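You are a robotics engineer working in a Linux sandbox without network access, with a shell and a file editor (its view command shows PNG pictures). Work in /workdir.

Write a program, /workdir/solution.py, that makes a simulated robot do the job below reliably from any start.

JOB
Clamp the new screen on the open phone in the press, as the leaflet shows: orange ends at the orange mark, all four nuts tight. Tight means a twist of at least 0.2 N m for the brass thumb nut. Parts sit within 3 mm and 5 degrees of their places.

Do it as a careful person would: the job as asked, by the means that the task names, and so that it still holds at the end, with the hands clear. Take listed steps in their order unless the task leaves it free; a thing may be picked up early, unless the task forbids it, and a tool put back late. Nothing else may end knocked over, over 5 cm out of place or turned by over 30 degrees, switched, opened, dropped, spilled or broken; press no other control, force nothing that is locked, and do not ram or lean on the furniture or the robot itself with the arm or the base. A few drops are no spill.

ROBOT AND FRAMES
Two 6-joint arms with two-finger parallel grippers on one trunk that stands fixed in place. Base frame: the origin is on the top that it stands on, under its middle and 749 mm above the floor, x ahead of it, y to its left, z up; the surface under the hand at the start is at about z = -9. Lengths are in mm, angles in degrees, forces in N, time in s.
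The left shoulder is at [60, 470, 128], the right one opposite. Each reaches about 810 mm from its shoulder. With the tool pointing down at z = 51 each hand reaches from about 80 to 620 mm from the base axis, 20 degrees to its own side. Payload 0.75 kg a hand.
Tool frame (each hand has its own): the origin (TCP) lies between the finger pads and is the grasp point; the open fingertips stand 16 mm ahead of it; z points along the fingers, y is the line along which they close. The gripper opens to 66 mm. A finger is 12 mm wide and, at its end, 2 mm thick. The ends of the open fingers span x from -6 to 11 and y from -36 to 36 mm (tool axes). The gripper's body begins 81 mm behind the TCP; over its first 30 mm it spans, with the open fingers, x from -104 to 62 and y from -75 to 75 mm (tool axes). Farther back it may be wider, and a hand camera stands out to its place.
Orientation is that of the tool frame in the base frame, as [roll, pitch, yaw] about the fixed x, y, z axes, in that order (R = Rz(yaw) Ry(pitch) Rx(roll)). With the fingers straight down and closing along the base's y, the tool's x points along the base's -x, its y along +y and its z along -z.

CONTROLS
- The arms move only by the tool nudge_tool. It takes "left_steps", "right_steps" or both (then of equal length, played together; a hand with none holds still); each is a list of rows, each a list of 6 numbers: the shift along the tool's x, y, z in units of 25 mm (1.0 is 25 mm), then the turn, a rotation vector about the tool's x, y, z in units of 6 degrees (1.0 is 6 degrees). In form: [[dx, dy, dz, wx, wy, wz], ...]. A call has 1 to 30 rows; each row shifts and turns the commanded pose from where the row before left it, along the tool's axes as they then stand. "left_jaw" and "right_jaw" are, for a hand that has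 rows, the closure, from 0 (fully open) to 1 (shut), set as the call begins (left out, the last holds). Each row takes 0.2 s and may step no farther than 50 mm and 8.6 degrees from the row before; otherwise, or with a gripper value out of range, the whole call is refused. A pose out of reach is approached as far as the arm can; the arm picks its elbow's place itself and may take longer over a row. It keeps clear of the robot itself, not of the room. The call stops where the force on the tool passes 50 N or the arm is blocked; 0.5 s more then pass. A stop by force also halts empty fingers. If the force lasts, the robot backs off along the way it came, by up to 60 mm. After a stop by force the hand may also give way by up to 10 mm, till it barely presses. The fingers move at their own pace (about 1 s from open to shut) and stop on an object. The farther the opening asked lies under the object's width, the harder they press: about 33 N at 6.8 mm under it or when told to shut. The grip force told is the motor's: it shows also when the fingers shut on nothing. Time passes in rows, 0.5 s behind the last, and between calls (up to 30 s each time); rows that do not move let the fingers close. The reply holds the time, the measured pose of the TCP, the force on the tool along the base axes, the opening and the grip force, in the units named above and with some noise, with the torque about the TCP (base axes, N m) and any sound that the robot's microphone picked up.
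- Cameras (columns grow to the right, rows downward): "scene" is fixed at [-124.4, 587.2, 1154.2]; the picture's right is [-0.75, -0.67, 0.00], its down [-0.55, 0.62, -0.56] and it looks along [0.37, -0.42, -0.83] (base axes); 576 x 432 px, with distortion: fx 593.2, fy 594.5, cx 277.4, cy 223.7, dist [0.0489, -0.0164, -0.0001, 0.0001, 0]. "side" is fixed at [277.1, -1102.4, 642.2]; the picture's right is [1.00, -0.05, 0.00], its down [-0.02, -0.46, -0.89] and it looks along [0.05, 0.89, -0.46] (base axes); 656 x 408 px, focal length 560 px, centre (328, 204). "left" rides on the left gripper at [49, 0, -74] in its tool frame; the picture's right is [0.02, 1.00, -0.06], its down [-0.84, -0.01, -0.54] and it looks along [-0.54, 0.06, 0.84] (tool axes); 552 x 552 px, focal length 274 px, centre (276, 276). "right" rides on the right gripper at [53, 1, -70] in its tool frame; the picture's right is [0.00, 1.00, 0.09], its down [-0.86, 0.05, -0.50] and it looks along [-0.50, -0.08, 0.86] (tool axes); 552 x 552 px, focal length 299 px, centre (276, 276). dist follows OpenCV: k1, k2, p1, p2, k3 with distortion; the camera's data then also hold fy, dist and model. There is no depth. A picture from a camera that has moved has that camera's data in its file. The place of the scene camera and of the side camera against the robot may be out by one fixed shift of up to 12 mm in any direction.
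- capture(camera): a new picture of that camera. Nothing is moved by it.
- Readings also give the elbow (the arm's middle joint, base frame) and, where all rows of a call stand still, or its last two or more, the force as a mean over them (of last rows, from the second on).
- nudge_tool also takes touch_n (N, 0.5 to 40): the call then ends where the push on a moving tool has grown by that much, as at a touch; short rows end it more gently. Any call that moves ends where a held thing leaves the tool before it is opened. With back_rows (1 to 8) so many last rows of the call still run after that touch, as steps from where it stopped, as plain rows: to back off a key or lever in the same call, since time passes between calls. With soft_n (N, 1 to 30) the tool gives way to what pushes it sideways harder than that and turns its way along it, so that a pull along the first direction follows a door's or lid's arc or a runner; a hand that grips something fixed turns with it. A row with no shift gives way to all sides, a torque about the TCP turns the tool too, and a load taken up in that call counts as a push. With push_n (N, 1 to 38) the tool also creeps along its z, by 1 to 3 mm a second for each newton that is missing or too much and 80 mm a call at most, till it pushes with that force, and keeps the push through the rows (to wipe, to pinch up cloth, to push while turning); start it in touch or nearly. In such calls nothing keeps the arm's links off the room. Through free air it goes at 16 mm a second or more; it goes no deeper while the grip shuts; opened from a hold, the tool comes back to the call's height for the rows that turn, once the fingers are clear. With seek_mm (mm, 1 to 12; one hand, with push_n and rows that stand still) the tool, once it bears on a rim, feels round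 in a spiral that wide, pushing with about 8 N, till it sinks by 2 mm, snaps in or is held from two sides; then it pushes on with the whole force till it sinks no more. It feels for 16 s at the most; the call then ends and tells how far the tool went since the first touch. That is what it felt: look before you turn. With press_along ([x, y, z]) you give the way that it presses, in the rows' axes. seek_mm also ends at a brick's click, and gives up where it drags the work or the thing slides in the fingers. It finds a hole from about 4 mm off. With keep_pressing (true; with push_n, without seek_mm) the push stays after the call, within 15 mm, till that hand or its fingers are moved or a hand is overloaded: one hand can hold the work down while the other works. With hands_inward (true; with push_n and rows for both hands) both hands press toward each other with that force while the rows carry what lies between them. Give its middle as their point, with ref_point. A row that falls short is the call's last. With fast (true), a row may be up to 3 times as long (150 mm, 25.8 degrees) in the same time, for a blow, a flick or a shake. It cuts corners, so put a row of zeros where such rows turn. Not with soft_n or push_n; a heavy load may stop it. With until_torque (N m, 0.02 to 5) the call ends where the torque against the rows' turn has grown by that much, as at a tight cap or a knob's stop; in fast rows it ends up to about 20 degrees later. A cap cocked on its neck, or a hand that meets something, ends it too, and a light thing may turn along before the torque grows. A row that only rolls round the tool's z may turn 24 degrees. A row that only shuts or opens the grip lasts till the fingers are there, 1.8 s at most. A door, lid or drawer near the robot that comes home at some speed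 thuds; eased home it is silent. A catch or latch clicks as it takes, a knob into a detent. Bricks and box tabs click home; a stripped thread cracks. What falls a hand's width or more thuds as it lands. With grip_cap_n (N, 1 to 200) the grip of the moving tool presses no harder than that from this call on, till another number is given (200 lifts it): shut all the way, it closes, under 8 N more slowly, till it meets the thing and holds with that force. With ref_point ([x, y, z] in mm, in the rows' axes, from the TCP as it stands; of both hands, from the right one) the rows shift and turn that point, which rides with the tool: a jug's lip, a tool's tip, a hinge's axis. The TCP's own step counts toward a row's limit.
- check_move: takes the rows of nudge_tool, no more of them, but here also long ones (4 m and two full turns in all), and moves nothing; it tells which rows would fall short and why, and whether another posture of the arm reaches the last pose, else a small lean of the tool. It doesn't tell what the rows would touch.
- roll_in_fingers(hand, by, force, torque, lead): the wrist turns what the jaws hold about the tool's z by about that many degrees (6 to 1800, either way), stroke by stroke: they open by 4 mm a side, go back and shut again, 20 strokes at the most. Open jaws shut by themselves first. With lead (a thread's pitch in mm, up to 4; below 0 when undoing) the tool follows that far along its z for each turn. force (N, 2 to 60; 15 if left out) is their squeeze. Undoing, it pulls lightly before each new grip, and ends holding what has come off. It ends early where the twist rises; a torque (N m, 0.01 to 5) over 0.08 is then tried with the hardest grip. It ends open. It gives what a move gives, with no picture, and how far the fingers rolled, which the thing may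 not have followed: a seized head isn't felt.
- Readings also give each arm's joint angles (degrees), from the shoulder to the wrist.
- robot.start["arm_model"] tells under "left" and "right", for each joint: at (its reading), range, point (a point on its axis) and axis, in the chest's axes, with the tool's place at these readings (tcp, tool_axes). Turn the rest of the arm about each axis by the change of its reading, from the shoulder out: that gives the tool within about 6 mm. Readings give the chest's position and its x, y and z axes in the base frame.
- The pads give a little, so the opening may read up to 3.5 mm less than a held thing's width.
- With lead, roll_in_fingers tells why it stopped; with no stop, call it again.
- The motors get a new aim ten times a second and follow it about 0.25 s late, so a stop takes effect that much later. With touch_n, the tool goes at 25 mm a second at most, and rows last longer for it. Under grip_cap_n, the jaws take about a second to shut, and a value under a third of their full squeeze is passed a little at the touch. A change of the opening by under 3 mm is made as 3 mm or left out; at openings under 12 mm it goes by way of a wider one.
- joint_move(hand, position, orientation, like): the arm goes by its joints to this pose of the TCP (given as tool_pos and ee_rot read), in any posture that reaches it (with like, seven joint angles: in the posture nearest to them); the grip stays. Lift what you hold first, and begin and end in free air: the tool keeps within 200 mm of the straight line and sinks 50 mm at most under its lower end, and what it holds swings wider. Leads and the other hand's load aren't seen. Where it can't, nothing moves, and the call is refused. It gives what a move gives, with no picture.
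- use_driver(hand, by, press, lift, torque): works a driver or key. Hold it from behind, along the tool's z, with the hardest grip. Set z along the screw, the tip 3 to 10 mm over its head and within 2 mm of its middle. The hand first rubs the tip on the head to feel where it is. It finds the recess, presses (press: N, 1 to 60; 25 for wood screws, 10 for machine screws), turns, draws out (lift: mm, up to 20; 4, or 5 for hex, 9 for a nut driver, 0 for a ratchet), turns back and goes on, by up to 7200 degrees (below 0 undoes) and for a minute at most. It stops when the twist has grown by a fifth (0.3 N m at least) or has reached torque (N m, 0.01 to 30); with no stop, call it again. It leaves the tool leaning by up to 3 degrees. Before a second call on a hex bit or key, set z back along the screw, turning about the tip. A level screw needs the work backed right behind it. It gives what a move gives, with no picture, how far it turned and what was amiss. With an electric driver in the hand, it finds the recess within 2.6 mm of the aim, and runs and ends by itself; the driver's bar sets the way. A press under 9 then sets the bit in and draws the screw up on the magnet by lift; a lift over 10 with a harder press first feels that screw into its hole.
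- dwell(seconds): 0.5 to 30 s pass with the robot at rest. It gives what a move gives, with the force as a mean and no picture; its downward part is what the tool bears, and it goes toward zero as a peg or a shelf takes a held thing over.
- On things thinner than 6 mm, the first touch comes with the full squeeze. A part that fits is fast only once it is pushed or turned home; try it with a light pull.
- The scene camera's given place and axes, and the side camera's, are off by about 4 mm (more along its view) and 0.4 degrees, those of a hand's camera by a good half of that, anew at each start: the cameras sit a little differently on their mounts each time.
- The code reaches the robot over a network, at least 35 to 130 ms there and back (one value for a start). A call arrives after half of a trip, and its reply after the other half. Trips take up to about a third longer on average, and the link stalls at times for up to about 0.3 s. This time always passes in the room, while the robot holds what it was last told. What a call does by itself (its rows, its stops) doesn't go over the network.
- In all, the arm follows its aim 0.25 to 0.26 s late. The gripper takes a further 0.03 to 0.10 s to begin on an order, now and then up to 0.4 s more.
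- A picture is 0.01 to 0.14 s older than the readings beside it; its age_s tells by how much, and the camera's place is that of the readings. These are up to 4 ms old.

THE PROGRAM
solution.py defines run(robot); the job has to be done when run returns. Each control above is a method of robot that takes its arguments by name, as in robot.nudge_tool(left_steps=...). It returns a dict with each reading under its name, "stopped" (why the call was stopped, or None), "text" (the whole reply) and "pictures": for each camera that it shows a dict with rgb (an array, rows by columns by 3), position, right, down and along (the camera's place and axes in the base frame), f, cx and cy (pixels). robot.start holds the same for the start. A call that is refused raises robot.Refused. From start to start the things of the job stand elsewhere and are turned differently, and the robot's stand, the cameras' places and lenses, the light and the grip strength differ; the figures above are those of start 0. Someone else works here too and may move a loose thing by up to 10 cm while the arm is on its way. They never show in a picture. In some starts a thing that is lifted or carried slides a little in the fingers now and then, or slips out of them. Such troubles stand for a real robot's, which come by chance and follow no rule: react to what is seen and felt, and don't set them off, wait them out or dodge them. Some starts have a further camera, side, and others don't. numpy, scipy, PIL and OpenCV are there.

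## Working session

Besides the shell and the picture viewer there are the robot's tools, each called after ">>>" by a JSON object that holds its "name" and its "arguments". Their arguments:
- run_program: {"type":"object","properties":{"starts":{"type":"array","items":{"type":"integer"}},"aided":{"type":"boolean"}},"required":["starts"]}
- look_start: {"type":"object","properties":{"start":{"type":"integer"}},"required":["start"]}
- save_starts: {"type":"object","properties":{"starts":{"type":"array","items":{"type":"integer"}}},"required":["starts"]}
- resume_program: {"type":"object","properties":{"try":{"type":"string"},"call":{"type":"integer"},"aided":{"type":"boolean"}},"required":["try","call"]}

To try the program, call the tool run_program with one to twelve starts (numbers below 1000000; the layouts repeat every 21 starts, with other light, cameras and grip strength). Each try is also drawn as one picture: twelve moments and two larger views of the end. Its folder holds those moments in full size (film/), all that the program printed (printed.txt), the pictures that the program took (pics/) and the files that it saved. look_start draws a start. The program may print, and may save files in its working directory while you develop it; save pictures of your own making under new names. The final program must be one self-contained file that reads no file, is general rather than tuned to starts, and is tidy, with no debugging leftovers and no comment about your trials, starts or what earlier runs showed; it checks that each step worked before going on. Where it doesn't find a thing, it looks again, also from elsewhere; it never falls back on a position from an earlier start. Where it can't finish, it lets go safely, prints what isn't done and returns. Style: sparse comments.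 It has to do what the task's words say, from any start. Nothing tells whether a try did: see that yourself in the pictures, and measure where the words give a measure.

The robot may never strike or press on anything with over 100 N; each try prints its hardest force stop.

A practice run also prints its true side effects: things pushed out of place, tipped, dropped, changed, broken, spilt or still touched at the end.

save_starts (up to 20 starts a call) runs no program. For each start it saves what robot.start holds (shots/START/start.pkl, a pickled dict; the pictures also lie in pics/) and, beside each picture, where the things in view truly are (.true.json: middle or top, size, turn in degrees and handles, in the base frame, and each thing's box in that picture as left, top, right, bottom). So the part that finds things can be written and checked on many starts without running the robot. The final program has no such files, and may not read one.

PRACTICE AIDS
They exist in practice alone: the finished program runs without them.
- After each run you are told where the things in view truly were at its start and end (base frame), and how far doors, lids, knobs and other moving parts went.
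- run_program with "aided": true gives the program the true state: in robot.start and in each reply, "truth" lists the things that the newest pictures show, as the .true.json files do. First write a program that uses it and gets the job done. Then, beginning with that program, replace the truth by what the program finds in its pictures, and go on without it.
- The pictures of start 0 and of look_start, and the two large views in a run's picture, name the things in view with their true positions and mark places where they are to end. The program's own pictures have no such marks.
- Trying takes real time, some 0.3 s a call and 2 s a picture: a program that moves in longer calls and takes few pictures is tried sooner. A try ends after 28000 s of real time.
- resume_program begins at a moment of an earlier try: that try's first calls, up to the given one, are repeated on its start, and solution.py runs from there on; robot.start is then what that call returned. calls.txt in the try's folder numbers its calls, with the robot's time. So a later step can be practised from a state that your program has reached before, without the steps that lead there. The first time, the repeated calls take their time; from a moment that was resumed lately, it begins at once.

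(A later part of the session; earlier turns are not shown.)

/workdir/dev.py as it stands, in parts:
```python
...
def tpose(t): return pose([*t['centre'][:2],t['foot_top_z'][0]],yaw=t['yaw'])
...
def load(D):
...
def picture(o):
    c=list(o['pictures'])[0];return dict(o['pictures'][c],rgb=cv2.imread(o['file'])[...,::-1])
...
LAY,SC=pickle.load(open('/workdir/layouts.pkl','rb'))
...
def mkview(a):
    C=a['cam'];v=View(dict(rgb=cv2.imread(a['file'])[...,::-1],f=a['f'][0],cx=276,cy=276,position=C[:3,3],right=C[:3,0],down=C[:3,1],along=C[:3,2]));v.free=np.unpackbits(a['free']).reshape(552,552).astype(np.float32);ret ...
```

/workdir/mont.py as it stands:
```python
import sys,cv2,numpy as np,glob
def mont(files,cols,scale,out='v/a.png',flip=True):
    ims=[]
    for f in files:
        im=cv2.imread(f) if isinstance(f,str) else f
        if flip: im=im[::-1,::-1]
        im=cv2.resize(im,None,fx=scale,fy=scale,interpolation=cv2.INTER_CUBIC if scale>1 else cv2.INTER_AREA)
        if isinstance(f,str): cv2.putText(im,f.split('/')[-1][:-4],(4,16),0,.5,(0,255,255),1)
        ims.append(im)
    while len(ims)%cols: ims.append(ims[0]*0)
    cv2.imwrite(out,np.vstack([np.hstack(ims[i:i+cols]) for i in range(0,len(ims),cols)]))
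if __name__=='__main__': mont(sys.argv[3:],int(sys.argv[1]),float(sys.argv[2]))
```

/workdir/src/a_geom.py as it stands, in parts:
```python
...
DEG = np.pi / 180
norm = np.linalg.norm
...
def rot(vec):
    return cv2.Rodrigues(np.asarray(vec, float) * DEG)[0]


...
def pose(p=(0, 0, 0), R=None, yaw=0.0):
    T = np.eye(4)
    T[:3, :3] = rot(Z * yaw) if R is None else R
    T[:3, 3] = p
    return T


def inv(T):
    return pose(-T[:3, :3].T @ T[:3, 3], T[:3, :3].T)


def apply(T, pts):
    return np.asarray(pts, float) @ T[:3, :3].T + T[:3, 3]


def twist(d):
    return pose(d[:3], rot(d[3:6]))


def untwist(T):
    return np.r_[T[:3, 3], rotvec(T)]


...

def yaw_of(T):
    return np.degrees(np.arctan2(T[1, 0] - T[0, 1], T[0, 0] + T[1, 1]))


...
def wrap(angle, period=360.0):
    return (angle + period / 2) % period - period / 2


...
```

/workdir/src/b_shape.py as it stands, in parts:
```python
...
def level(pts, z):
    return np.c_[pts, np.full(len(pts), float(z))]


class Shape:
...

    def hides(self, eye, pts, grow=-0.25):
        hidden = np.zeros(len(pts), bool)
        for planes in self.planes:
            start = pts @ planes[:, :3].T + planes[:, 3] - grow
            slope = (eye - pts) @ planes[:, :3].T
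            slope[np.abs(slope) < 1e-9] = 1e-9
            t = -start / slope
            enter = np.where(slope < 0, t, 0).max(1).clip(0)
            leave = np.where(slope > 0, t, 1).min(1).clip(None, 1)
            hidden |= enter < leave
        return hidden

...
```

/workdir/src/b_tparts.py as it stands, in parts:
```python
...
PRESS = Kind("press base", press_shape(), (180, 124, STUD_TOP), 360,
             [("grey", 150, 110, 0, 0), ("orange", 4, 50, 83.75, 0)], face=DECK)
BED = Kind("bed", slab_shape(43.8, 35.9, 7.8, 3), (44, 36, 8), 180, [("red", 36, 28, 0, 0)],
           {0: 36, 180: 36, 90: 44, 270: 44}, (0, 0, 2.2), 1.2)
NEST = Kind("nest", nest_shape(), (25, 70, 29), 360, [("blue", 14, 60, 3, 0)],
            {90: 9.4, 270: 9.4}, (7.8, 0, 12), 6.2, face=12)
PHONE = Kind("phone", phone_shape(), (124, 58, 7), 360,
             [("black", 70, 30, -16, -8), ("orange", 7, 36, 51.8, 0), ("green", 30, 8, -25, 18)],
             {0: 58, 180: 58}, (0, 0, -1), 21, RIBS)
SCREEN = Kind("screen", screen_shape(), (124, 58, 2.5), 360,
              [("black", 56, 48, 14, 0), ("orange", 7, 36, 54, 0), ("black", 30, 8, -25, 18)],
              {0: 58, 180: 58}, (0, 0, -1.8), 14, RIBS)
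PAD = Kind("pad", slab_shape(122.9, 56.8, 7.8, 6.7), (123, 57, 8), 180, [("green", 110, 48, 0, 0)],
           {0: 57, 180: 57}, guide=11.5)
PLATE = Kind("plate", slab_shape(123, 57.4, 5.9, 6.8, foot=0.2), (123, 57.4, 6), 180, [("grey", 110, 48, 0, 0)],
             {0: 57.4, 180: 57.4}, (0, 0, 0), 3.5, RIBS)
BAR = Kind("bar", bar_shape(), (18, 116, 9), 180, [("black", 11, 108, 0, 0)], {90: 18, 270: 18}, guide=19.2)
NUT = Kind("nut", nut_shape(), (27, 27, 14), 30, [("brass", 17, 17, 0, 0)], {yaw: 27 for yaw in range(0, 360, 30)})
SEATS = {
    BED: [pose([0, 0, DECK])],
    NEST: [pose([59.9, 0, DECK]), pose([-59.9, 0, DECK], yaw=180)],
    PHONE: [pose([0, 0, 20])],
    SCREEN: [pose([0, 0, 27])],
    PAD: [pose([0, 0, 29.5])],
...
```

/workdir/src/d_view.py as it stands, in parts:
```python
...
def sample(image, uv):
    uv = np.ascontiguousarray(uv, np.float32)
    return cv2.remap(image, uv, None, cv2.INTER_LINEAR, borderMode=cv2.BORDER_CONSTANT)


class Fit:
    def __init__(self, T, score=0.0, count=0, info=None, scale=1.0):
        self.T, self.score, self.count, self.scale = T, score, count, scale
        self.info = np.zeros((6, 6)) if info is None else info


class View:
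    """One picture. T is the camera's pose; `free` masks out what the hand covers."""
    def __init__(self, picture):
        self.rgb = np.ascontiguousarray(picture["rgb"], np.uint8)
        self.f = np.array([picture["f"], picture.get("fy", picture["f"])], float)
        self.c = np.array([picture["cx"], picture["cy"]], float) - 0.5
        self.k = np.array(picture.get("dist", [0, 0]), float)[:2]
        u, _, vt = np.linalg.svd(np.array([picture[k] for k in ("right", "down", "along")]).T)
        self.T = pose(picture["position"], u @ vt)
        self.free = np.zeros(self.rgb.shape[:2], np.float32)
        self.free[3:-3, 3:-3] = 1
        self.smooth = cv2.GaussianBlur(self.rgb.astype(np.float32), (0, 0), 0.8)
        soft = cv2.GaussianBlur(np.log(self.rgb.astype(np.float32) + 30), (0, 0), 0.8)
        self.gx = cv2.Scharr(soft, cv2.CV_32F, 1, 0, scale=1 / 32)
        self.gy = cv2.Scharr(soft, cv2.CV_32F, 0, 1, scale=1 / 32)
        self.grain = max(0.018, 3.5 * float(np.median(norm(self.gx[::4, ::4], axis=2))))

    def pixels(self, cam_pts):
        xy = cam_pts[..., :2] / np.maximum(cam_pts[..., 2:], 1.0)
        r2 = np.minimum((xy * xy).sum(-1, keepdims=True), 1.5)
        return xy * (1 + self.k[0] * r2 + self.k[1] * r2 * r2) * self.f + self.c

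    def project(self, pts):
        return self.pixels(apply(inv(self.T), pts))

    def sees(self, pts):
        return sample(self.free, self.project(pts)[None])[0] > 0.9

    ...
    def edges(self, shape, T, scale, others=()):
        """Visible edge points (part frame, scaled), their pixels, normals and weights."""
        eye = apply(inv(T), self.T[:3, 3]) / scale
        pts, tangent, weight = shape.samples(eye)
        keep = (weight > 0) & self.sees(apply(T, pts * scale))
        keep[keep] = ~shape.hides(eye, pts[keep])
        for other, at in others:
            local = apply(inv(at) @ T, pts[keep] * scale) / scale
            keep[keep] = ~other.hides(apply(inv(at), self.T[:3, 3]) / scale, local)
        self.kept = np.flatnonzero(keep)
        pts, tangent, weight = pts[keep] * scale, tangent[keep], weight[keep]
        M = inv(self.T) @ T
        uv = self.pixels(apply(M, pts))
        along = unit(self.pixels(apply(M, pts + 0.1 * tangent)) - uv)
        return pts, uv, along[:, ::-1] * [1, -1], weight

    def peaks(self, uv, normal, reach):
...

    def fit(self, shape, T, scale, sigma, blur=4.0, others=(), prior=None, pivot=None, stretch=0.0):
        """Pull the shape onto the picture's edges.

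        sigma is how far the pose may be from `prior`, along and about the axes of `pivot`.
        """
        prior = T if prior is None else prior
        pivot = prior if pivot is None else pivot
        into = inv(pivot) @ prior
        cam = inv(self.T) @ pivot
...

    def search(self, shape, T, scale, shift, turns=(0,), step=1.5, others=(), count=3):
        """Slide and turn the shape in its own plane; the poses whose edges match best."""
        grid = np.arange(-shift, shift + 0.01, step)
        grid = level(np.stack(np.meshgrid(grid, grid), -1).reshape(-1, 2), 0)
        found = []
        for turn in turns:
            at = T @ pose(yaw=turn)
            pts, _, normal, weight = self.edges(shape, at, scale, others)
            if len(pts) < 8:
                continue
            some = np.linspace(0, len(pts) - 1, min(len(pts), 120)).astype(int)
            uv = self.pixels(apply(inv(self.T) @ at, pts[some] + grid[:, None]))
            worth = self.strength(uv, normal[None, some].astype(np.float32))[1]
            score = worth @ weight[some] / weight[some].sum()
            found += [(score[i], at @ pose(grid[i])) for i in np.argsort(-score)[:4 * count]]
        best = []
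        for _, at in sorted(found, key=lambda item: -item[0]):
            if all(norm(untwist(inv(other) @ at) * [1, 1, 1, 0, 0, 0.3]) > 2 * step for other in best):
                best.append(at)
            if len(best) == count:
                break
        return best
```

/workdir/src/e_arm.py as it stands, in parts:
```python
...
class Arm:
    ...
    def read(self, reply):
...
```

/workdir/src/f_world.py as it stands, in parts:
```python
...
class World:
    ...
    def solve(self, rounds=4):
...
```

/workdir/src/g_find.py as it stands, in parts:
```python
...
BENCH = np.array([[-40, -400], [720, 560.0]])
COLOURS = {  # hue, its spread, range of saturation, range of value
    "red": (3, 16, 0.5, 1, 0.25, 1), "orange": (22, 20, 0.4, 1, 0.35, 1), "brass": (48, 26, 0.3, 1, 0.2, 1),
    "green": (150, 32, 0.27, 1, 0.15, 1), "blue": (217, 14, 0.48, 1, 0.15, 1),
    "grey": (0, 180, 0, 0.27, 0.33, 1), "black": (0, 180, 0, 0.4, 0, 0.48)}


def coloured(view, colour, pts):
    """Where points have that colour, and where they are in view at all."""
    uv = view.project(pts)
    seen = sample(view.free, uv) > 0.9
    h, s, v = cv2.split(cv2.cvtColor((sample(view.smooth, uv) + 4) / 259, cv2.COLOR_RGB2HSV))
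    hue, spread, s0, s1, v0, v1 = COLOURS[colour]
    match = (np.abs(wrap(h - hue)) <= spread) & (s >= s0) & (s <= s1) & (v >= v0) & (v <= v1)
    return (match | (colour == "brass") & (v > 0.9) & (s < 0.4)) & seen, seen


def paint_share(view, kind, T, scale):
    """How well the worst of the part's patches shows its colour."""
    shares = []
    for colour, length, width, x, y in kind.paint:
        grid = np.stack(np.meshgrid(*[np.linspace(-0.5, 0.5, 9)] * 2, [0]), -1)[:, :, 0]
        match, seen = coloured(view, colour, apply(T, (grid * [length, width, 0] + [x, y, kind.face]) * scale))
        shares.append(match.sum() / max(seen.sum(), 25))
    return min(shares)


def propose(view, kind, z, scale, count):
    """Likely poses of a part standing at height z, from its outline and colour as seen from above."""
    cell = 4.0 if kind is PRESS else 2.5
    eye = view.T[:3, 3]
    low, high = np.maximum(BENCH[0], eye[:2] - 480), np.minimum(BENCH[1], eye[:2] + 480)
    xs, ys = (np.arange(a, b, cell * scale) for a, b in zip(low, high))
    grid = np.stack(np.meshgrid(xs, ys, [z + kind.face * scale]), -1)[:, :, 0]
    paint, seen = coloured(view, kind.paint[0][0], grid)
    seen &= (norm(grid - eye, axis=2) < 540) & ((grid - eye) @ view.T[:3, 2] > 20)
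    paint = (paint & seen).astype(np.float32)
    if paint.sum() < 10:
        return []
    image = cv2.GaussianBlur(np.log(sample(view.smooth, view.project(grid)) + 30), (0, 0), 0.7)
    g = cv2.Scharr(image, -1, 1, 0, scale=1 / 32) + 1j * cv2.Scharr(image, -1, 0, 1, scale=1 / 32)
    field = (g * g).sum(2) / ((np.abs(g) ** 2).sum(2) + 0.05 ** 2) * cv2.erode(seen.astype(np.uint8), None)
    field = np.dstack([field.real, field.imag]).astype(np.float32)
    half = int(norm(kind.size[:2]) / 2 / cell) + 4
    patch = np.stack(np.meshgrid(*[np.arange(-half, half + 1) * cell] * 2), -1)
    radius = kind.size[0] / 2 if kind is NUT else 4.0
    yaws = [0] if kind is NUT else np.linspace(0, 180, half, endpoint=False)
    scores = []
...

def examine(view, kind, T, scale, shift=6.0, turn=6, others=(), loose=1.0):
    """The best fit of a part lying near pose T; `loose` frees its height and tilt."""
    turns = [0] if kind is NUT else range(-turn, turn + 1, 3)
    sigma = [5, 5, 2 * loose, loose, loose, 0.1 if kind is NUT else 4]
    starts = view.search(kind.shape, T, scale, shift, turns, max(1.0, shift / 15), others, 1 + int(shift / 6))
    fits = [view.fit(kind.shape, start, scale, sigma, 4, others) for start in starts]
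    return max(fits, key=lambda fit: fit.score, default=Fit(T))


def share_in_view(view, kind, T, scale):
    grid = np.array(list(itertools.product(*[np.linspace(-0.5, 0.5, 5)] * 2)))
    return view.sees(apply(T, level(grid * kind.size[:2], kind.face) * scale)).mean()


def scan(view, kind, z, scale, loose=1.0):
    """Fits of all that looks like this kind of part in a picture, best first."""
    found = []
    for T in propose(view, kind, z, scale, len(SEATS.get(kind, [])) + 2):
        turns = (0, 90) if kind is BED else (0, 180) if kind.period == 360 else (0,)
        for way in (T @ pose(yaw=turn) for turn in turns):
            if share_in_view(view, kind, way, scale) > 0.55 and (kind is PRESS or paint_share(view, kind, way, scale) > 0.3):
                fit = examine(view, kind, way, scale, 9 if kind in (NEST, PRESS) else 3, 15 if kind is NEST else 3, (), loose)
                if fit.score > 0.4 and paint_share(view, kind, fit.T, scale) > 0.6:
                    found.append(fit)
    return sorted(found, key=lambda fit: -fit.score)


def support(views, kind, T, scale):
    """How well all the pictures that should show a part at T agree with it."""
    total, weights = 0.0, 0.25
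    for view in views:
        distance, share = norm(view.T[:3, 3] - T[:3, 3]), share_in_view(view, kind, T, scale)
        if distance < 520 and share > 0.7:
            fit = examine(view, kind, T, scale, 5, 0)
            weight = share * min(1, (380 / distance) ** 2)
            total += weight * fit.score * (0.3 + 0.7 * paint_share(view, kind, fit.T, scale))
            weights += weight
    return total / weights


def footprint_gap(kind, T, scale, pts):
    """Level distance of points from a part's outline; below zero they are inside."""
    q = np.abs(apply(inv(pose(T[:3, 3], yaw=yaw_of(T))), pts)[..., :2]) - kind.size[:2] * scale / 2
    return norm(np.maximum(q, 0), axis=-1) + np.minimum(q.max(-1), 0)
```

View /workdir/v/a.png

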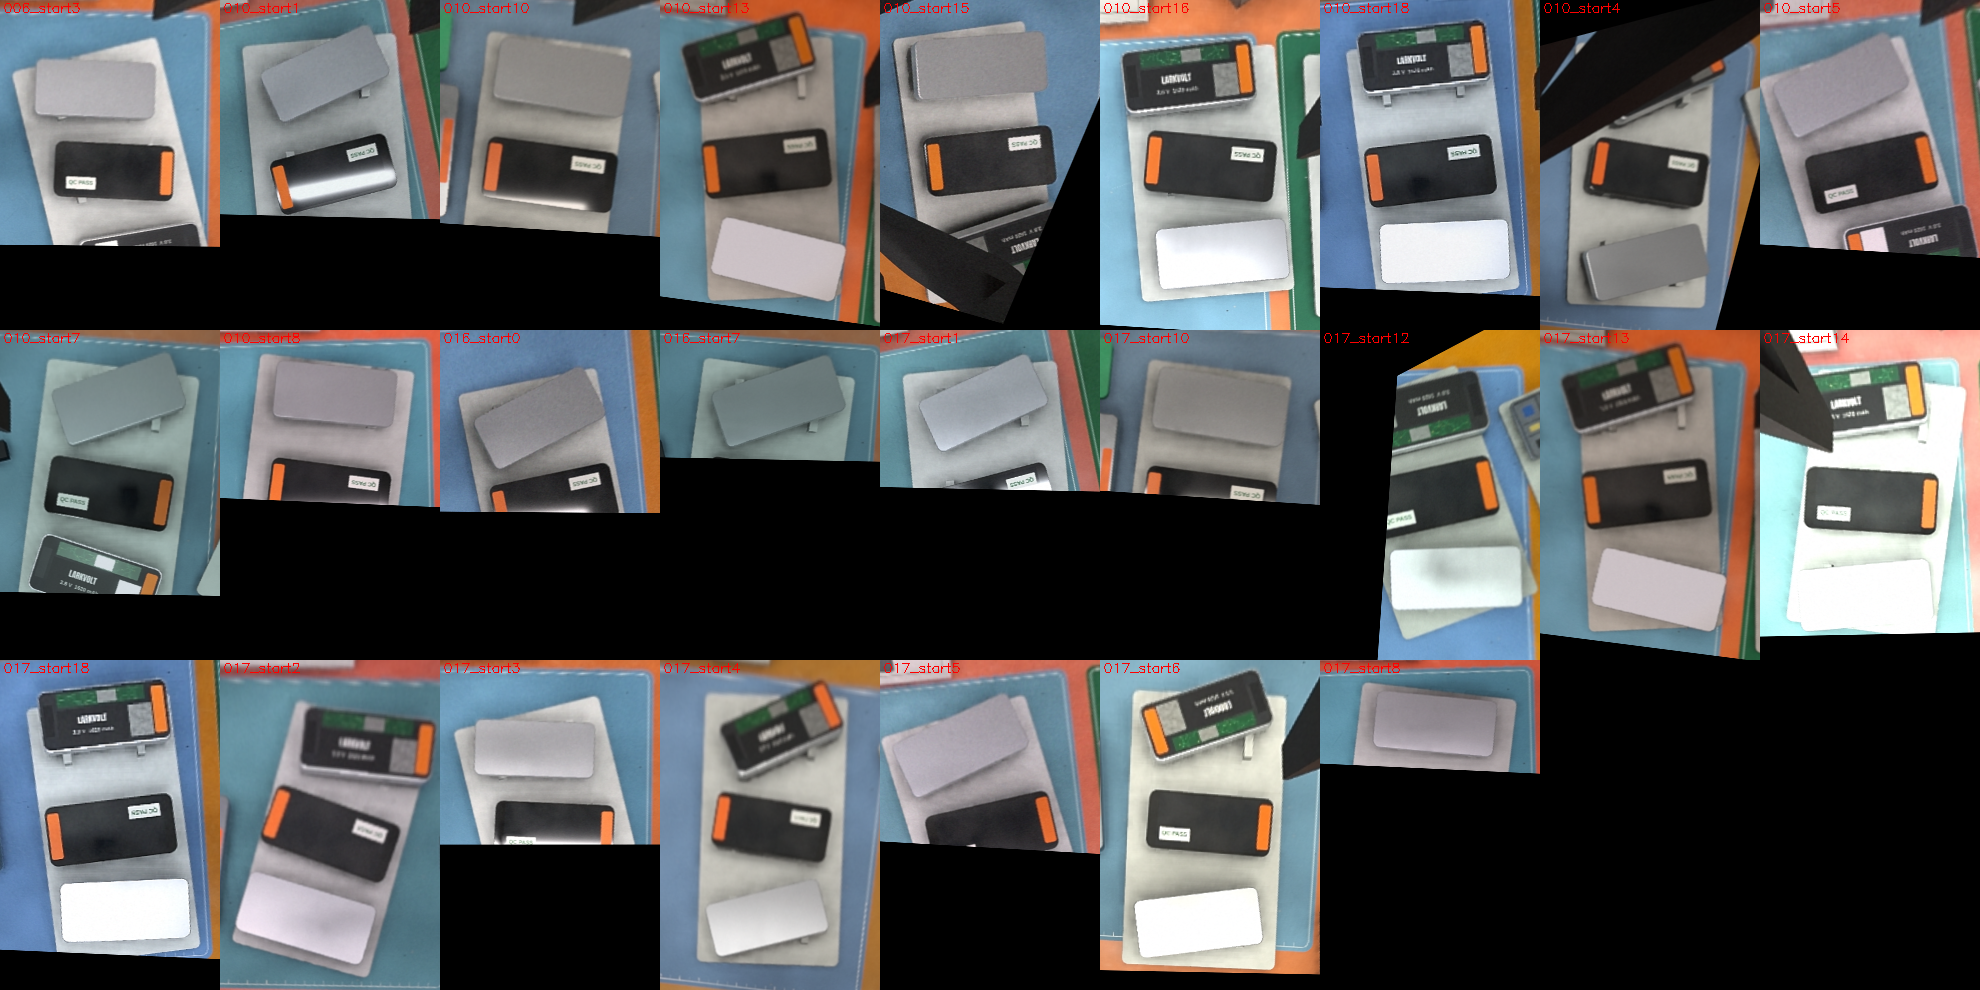

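```bash
cd /workdir && cp -r src src_v1 && python3 - <<'E'
import re
p='src/d_view.py';s=open(p).read()
a=s.index('    def fit(self, shape');b=s.index('    def search(self')
s=s[:a]+s[b:]
s=s.replace('''        self.kept = np.flatnonzero(keep)
''','')
s=s.replace('''    def __init__(self, T, score=0.0, count=0, info=None, scale=1.0):
        self.T, self.score, self.count, self.scale = T, score, count, scale
''','''    """A pose, the share of its edges that were found, that share on its worst side, and how many were in view."""

    def __init__(self, T, score=0.0, worst=0.0, count=0, info=None):
        self.T, self.score, self.worst, self.count, self.rating = T, score, worst, count, 0.0
''')
s=s.replace('''        """Slide and turn the shape in its own plane; the poses whose edges match best."""''','''        """Slide the shape level and turn it; the poses whose edges match best."""''')
s=s.replace("at = T @ pose(yaw=turn)","at = turned(T, turn)")
s=s.replace("uv = self.pixels(apply(inv(self.T) @ at, pts[some] + grid[:, None]))","uv = self.project(apply(at, pts[some]) + grid[:, None])")
s=s.replace("found += [(score[i], at @ pose(grid[i]))","found += [(score[i], pose(grid[i]) @ at)")
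s=s.rstrip()+'''


def fit_shape(views, shape, T, scale, sigma, blur=4.0, others=(), prior=None, pivot=None):
    """Pull the shape onto the pictures' edges.

    sigma is how far the pose may be from `prior`, along and about the axes of `pivot`.
    """
    prior = T if prior is None else prior
    pivot = pose(prior[:3, 3]) if pivot is None else pivot
    into, stiff = inv(pivot) @ prior, np.diag(np.array(sigma, float) ** -2)
    d, finest = untwist(inv(pivot) @ T @ inv(into)), 0.9 if len(views) == 1 else 1.3
    while True:
        seen = [(view, *view.edges(shape, pivot @ twist(d) @ into, scale, others)) for view in views]
        seen = [(*item, *item[0].peaks(*item[2:4], np.ceil(2.5 * blur))) for item in seen if len(item[1]) >= 8]
        if not seen:
            return Fit(T)
        for _ in range(4):
            D, info, pull, sides = twist(d), np.zeros((6, 6)), np.zeros(6), np.zeros((2, 4))
            for view, pts, uv, normal, weight, offset, worth in seen:
                cam, lever = inv(view.T) @ pivot, apply(into, pts) @ D[:3, :3].T
                q = apply(cam, lever + D[:3, 3])
                gap = offset - ((view.pixels(q) - uv) * normal).sum(1)[:, None]
                like = worth * np.exp(-0.5 * (gap / blur) ** 2)
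                total = like.sum(1) + 1e-9
                g = normal * view.f / q[:, 2:]
                g = np.c_[g, -(g * q[:, :2]).sum(1) / q[:, 2]] @ cam[:3, :3]
                J = np.c_[g, np.cross(lever, g) * DEG]
                w = weight * total / (total + 0.25) / (2.0 * blur) ** 2
                info += J.T @ (J * w[:, None])
                pull += J.T @ (w * (like * gap).sum(1) / total)
                side = shape.side_of(pts)
                sides += [np.bincount(side, weight * like.max(1), 4), np.bincount(side, weight, 4)]
            d += np.linalg.solve(info + stiff, pull - stiff @ d)
        if blur <= finest:
            score = sides[0].sum() / sides[1].sum()
            return Fit(pivot @ twist(d) @ into, score, ((sides[0] + 2 * score) / (sides[1] + 2)).min(), sides[1].sum(), info)
        blur = max(finest, blur * 0.6)


'''
open(p,'w').write(s)
p='src/a_geom.py';s=open(p).read()
s=s.replace('''def yaw_of(T):''','''def turned(T, angle):
    return pose(T[:3, 3], rot(Z * angle) @ T[:3, :3])


def yaw_of(T):''')
open(p,'w').write(s)
p='src/b_shape.py';s=open(p).read()
s=s.replace('''    def hides(self''','''    def side_of(self, pts):
        x, y = (pts[:, :2] / self.rows[:, :2].max(0)).T
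        return 2 * (x > y) + (x > -y)

    def hides(self''')
open(p,'w').write(s)
E
cat > t5.py <<'E'
# colour statistics of patches at true poses
from dev import *
TN={'open phone body':PHONE,'new screen':SCREEN,'pressure plate':PLATE}
out=[]
for f in sorted(glob.glob('runs/*/stock.pkl')):
    s=pickle.load(open(f,'rb'))[0];k=int(s['D'].split('start')[1])%21;sc=s['scale']
    for a in s['views']:
        v=mkview(a)
        for t in LAY[k]:
            kind=TN.get(t['name'])
            if not kind: continue
            T=tpose(t);T[2,3]=s['table']+11*sc
            if norm(v.T[:3,3]-T[:3,3])<480 and share_in_view(v,kind,T,sc)>.7:
                fit=max((fit_shape([v],kind.shape,S,sc,[5,5,2,1,1,4]) for S in v.search(kind.shape,T,sc,12,(-3,0,3),1)),key=lambda f:f.score)
                r=dict(kind=kind.name,file=a['file'],T=fit.T,score=fit.score,worst=fit.worst,hsv=[],grain=v.grain)
                for colour,length,width,x,y in kind.paint:
                    grid = np.stack(np.meshgrid(*[np.linspace(-0.5, 0.5, 9)] * 2, [0]), -1)[:, :, 0]
                    uv=v.project(apply(fit.T,(grid*[length,width,0]+[x,y,kind.face])*sc));ok=sample(v.free,uv)>.9
                    r['hsv'].append(np.c_[cv2.cvtColor((sample(v.smooth,uv)+4)/259,cv2.COLOR_RGB2HSV)[ok],np.hypot(norm(sample(v.gx,uv),axis=2),norm(sample(v.gy,uv),axis=2))[ok]/v.grain])
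                out.append(r)
pickle.dump(out,open('t5.pkl','wb'))
for kind in TN.values():
    rs=[r for r in out if r['kind']==kind.name];print(kind.name,len(rs),*[np.percentile([r[k] for r in rs],[2,10,25,50,90]) for k in('score','worst','grain')])
    for i,p in enumerate(kind.paint):
        M=np.array([np.median(r['hsv'][i],0) for r in rs if len(r['hsv'][i])>20 and r['score']>.4]);print('  ',p,*np.percentile(M,[2,10,50,90,98],axis=0).T)
E
OMP_NUM_THREADS=1 python3 t5.py
```

```text
phone 87 [0.7  0.75 0.79 0.83 0.88] [0.51 0.65 0.69 0.75 0.83] [0.02 0.02 0.02 0.03 0.04]
   ('black', 70, 30, -16, -8) [ 24.82  28.59 217.42 285.71 308.32] [0.02 0.02 0.05 0.11 0.12] [0.15 0.17 0.22 0.3  0.35] [0.38 0.42 0.69 3.51 6.07]
   ('orange', 7, 36, 51.8, 0) [16.47 18.88 25.24 28.62 32.66] [0.56 0.62 0.75 0.84 0.87] [0.66 0.72 0.89 0.99 1.  ] [0.29 0.44 1.79 4.12 5.38]
   ('green', 30, 8, -25, 18) [117.59 130.22 141.38 148.94 154.87] [0.15 0.19 0.38 0.47 0.49] [0.25 0.28 0.37 0.48 0.58] [0.49 0.64 1.29 2.03 2.5 ]
screen 128 [0.59 0.72 0.79 0.83 0.9 ] [0.33 0.47 0.65 0.72 0.85] [0.02 0.02 0.02 0.03 0.04]
   ('black', 56, 48, 14, 0) [ 17.8   36.14 215.2  280.23 304.83] [0.02 0.03 0.06 0.12 0.14] [0.14 0.17 0.2  0.28 0.35] [0.4  0.46 0.63 0.94 1.26]
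   ('orange', 7, 36, 54, 0) [16.19 18.39 22.34 28.   31.19] [0.55 0.65 0.73 0.81 0.83] [0.63 0.77 0.91 0.99 1.  ] [0.23 0.35 1.25 5.05 7.17]
   ('black', 30, 8, -25, 18) [  7.07  27.25 214.11 283.9  311.72] [0.02 0.02 0.06 0.12 0.14] [0.15 0.16 0.22 0.3  0.37] [0.39 0.44 0.58 1.   1.85]
plate 115 [0.42 0.56 0.64 0.7  0.83] [0.16 0.34 0.47 0.58 0.75] [0.02 0.02 0.02 0.03 0.04]
   ('grey', 110, 48, 0, 0) [ 15.51  31.17 219.44 308.42 352.46] [0.   0.02 0.05 0.1  0.12] [0.47 0.5  0.62 0.83 1.  ] [0.06 0.15 0.2  0.27 0.39]
```

```bash
cd /workdir && python3 - <<'E'
p='src/g_find.py';s=open(p).read()
a=s.index('COLOURS = {');b=s.index('def propose(')
s=s[:a]+'''COLOURS = {  # hue, its spread, range of saturation, range of value
    "red": (3, 16, 0.5, 1, 0.25, 1), "orange": (22, 20, 0.4, 1, 0.35, 1), "brass": (48, 26, 0.3, 1, 0.2, 1),
    "green": (150, 32, 0.27, 1, 0.15, 1), "blue": (217, 14, 0.48, 1, 0.15, 1), "board": (138, 32, 0.14, 1, 0.15, 0.8),
    "grey": (0, 180, 0, 0.27, 0.33, 1), "plain": (0, 180, 0, 0.22, 0.3, 1), "black": (0, 180, 0, 0.35, 0, 0.48)}


def paint_mask(view, colour):
    if colour not in view.masks:
        h, s, v = cv2.split(cv2.cvtColor((view.smooth + 4) / 259.1, cv2.COLOR_RGB2HSV))
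        hue, spread, s0, s1, v0, v1 = COLOURS[colour]
        match = (np.abs(wrap(h - hue)) <= spread) & (s >= s0) & (s <= s1) & (v >= v0) & (v <= v1)
        if colour == "brass":
            match |= (v > 0.9) & (s < 0.4)
        if colour == "plain":
            match &= (view.gx ** 2 + view.gy ** 2).sum(2) < view.grain ** 2
        view.masks[colour] = match * view.free
    return view.masks[colour]


def paint_share(views, kind, T, scale):
    """How well the part's patches show their colours; T may be a stack of poses."""
    grid, shares = np.array(list(itertools.product(np.linspace(-0.5, 0.5, 7), np.linspace(-0.5, 0.5, 4), [0]))), []
    for colour, length, width, x, y in kind.paint:
        pts = apply(T.reshape(-1, 4, 4), (grid * [length, width, 0] + [x, y, kind.face]) * scale)
        match = seen = 0
        for view in views:
            uv = view.project(pts)
            match, seen = match + sample(paint_mask(view, colour), uv).sum(1), seen + sample(view.free, uv).sum(1)
        shares.append((match + 0.6) / (seen + 1))
    return np.mean(shares, 0).reshape(T.shape[:-2])


def rate(views, kind, fit, scale):
    fit.rating = (0.6 * fit.score + 0.4 * fit.worst) * (0.15 + 0.85 * paint_share(views, kind, fit.T, scale))
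    return fit


def best_of(fits, T=None):
    return max(fits, key=lambda fit: fit.rating, default=Fit(T))


'''+s[b:]
s=s.replace('''    paint, seen = coloured(view, kind.paint[0][0], grid)
    seen &= (norm(grid - eye, axis=2) < 540) & ((grid - eye) @ view.T[:3, 2] > 20)
    paint = (paint & seen).astype(np.float32)
''','''    uv = view.project(grid)
    seen = (sample(view.free, uv) > 0.9) & (norm(grid - eye, axis=2) < 540) & ((grid - eye) @ view.T[:3, 2] > 20)
    paint = sample(paint_mask(view, kind.paint[0][0]), uv) * seen
''').replace("sample(view.smooth, view.project(grid))","sample(view.smooth, uv)")
a=s.index('def examine(');b=s.index('def footprint_gap(')
s=s[:a]+'''def examine(view, kind, T, scale, shift=6.0, turn=6, others=(), loose=1.0):
    """The best fit of a part lying near pose T; `loose` frees its height and tilt."""
    round_ = kind is NUT and abs(T[2, 2]) > 0.9
    sigma = [5, 5, 2 * loose, loose, loose, 0.1 if round_ else 4]
    turns = [0] if round_ else range(-turn, turn + 1, 3)
    starts = view.search(kind.shape, T, scale, shift, turns, max(1.0, shift / 15), others, 1 + int(shift / 6))
    return best_of([rate([view], kind, fit_shape([view], kind.shape, at, scale, sigma, 4, others), scale) for at in starts], T)


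def share_in_view(view, kind, T, scale):
    grid = np.array(list(itertools.product(*[np.linspace(-0.5, 0.5, 5)] * 2)))
    return view.sees(apply(T, level(grid * kind.size[:2], kind.face) * scale)).mean()


def scan(view, kind, z, scale, loose=1.0):
    """Fits of all that looks like this kind of part lying flat in a picture."""
    found = []
    for T in propose(view, kind, z, scale, len(SEATS.get(kind, [])) + 2):
        turns = (0, 90) if kind is BED else (0, 180) if kind.period == 360 else (0,)
        for way in (turned(T, turn) for turn in turns):
            if share_in_view(view, kind, way, scale) > 0.55 and (kind is PRESS or paint_share([view], kind, way, scale) > 0.45):
                found.append(examine(view, kind, way, scale, 9 if kind in (NEST, PRESS) else 3, 15 if kind is NEST else 3, (), loose))
    return [fit for fit in found if fit.rating > 0.25]


def support(views, kind, T, scale):
    """How well all the pictures that should show a part at T agree with it."""
    total, weights = 0.0, 0.25
    for view in views:
        distance, share = norm(view.T[:3, 3] - T[:3, 3]), share_in_view(view, kind, T, scale)
        if distance < 520 and share > 0.7:
            weight = share * min(1, (380 / distance) ** 2)
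            total += weight * examine(view, kind, T, scale, 5, 0).rating
            weights += weight
    return total / weights


'''+s[b:]
open(p,'w').write(s)
p='src/a_geom.py';s=open(p).read()
s=s.replace('''    return np.asarray(pts, float) @ T[:3, :3].T + T[:3, 3]''','''    """Points moved by a pose, or by each of a stack of poses."""
    return np.asarray(pts, float) @ T[..., :3, :3].swapaxes(-1, -2) + (T[:3, 3] if T.ndim == 2 else T[:, None, :3, 3])''')
open(p,'w').write(s)
p='src/d_view.py';s=open(p).read()
s=s.replace('''        self.smooth = cv2''','''        self.masks = {}
        self.smooth = cv2''')
open(p,'w').write(s)
p='src/b_tparts.py';s=open(p).read()
s=s.replace('("green", 30, 8, -25, 18)','("board", 30, 8, -25, 18)').replace('("black", 30, 8, -25, 18)]','("grey", 26, 9, -34.25, -14.15)]').replace('[("grey", 110, 48, 0, 0)]','[("plain", 108, 44, 0, 0)]')
open(p,'w').write(s)
E
cat > d4.py <<'E'
from dev import *
from multiprocessing import Pool
TN={'press base':PRESS,'blue end nest':NEST,'red bed block':BED,'open phone body':PHONE,'new screen':SCREEN,'green rubber pad':PAD,'pressure plate':PLATE,'black cross bar':BAR,'brass thumb nut':NUT}
def one(f):
    cv2.setNumThreads(1)
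    s=pickle.load(open(f,'rb'))[0];k=int(s['D'].split('start')[1])%21;sc=s['scale'];views=[mkview(a) for a in s['views']];rows=[]
    for kind in SEATS:
        z=s['table']+kind.lift*sc;guesses=[]
        for fit in sorted((fit for view in views for fit in scan(view, kind, z, sc)), key=lambda fit: -fit.rating * fit.count):
            T = pose([*fit.T[:2, 3], z], yaw=yaw_of(fit.T))
            if all(norm((T - other)[:2, 3]) > 7 or abs(wrap(yaw_of(inv(T) @ other), kind.period)) > 20 for other in guesses): guesses.append(T)
        for T in guesses:
            c=[t for t in LAY[k] if TN.get(t['name']) is kind];j=np.argmin([norm(T[:2,3]-t['centre'][:2]) for t in c]);t=c[j]
            on=min(LAY[k],key=lambda t:footprint_gap(TN[t['name']],tpose(t),sc,T[:3,3]))
            rows.append(dict(D=s['D'],kind=kind.name,j=j,T=T,ok=norm(T[:2,3]-t['centre'][:2])<16 and (kind is NUT or abs(wrap(yaw_of(T)-t['yaw'],kind.period))<12),r=support(views,kind,T,sc),on=on['name'] if footprint_gap(TN[on['name']],tpose(on),sc,T[:3,3])<min(kind.size[:2])/2-6 else ''))
    b=[t for t in LAY[k] if t['name']=='press base'][0]
    for v in views:
        for fit in scan(v,PRESS,-5,1,5): rows.append(dict(D=s['D'],kind='base',j=0,T=fit.T,ok=norm(fit.T[:2,3]-b['centre'][:2])<30 and abs(wrap(yaw_of(fit.T)-b['yaw']))<12,r=float(fit.rating),on=''))
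    return rows
if __name__=='__main__':
    if len(sys.argv)>1: pickle.dump(sum(Pool(2).map(one,sorted(glob.glob(sys.argv[1]+'/stock.pkl')),1),[]),open('d4.pkl','wb'))
    R=pickle.load(open('d4.pkl','rb'))
    for kind in dict.fromkeys(r['kind'] for r in R):
        best={}
        for r in R:
            if r['kind']==kind and r['ok']: best[r['D'],r['j']]=max(best.get((r['D'],r['j']),0),r['r'])
        print(kind,len(best),np.sort(list(best.values()))[:8],np.median(list(best.values())).round(2),min(best,key=best.get))
        for r in sorted([r for r in R if r['kind']==kind and not r['ok'] and kind not in r['on'] and -345<r['T'][1,3]<510],key=lambda r:-r['r'])[:5]: print('     bad',r['D'][5:],round(r['r'],2),r['T'][:2,3].round(),r['on'])
E
time OMP_NUM_THREADS=1 python3 d4.py 'runs/01[67]*'
```

```text
bed 14 [0.56 0.61 0.65 0.68 0.69 0.69 0.7  0.71] 0.7 ('runs/017_start3', np.int64(0))
     bad 017_start5 0.24 [511. 262.] 
     bad 017_start5 0.24 [ 559. -179.] 
     bad 017_start5 0.24 [ 563. -175.] 
     bad 017_start8 0.24 [656. 472.] 
     bad 017_start2 0.24 [494. 215.] 
nest 28 [0.39 0.39 0.48 0.51 0.52 0.53 0.53 0.56] 0.6 ('runs/017_start6', np.int64(0))
     bad 017_start8 0.24 [606. 503.] 
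     bad 017_start8 0.21 [625. 509.] 
     bad 017_start8 0.2 [625. 509.] 
     bad 017_start8 0.2 [607. 502.] 
     bad 017_start14 0.15 [418. 344.] 
phone 14 [0.62 0.65 0.66 0.68 0.69 0.71 0.71 0.72] 0.71 ('runs/017_start14', np.int64(0))
     bad 017_start3 0.34 [ 352. -209.] new screen
     bad 016_start0 0.33 [ 355. -272.] new screen
     bad 017_start13 0.33 [ 360. -239.] new screen
     bad 017_start13 0.33 [ 361. -230.] new screen
     bad 016_start7 0.32 [ 345. -230.] new screen
screen 14 [0.65 0.69 0.7  0.7  0.73 0.73 0.74 0.74] 0.74 ('runs/017_start14', np.int64(0))
     bad 017_start6 0.39 [ 370. -243.] open phone body
     bad 017_start6 0.39 [ 366. -249.] open phone body
     bad 017_start18 0.38 [ 475. -252.] open phone body
     bad 017_start14 0.37 [ 465. -178.] open phone body
     bad 017_start2 0.36 [ 395. -261.] open phone body
pad 14 [0.67 0.69 0.71 0.71 0.72 0.73 0.74 0.74] 0.74 ('runs/017_start14', np.int64(0))
     bad 017_start1 0.3 [ 280. -336.] 
     bad 017_start14 0.28 [ 440. -337.] 
     bad 017_start14 0.28 [ 445. -332.] 
     bad 017_start1 0.25 [ 468. -294.] 
     bad 017_start1 0.22 [ 446. -300.] 
plate 13 [0.48 0.54 0.57 0.58 0.59 0.6  0.61 0.64] 0.61 ('runs/017_start10', np.int64(0))
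     bad 017_start5 0.34 [170.   8.] press base
     bad 016_start7 0.33 [ 586. -169.] 
     bad 017_start18 0.32 [ 618. -195.] 
     bad 017_start18 0.32 [ 604. -202.] 
     bad 017_start14 0.32 [331. 159.] press base
bar 28 [0.53 0.53 0.57 0.58 0.6  0.6  0.6  0.6 ] 0.63 ('runs/016_start0', np.int64(1))
     bad 016_start0 0.29 [106. 370.] 
     bad 017_start13 0.28 [ 452. -217.] open phone body
     bad 017_start18 0.26 [ 454. -251.] open phone body
     bad 016_start0 0.25 [ 67. 370.] 
     bad 017_start12 0.25 [153. 429.] 
nut 56 [0.65 0.67 0.68 0.68 0.68 0.68 0.68 0.68] 0.73 ('runs/017_start3', np.int64(3))
     bad 017_start14 0.16 [ 489. -255.] 
     bad 017_start18 0.12 [379. 333.] 
     bad 017_start6 0.11 [ 551. -183.] 
     bad 017_start6 0.1 [ 555. -127.] 
     bad 017_start8 0.1 [582. -72.] 
base 14 [0.5  0.6  0.62 0.65 0.65 0.66 0.66 0.67] 0.66 ('runs/017_start10', 0)
     bad 017_start3 0.47 [346.  31.] 
     bad 017_start13 0.41 [253.  91.] 
     bad 017_start6 0.39 [292. -34.] 
     bad 017_start2 0.38 [283. -21.] 
     bad 017_start12 0.38 [176. -39.] 
real	6m48.690s
user	12m58.675s
sys	0m1.300s
```

```bash
cd /workdir && cat > t6.py <<'E'
from dev import *
r,calls=load('runs/017_start5');ims=[]
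for i,(n,kw,o) in enumerate(calls):
    if n=='capture' and 'file' in o:
        for t in o['truth']:
            if 'nut' in t['name'] and t['tilt']>90:
                v=View(picture(o));d=norm(v.T[:3,3]-t['centre']);uv=v.project(np.array(t['centre']))
                if 30<uv.min() and uv.max()<520: ims.append((d,i,cv2.resize(cv2.getRectSubPix(v.rgb[...,::-1].copy(),(120,120),tuple(uv)),None,fx=3,fy=3,interpolation=cv2.INTER_CUBIC),t))
ims.sort(key=lambda a:a[0]);print([(round(a[0]),a[1]) for a in ims[:8]],ims[0][3])
cv2.imwrite('v/a.png',np.hstack([a[2] for a in ims[:5]]))
E
OMP_NUM_THREADS=1 python3 t6.py
```

```text
[(95, 993), (95, 991), (96, 989), (121, 981), (121, 977), (122, 973), (141, 968), (174, 656)] {'name': 'brass thumb nut', 'centre': [200.0, 60.0, 67.0], 'size': [28.0, 28.0, 14.0], 'yaw': -27.0, 'tilt': 177, 'foot_top_z': [58.0, 75.0]}
```

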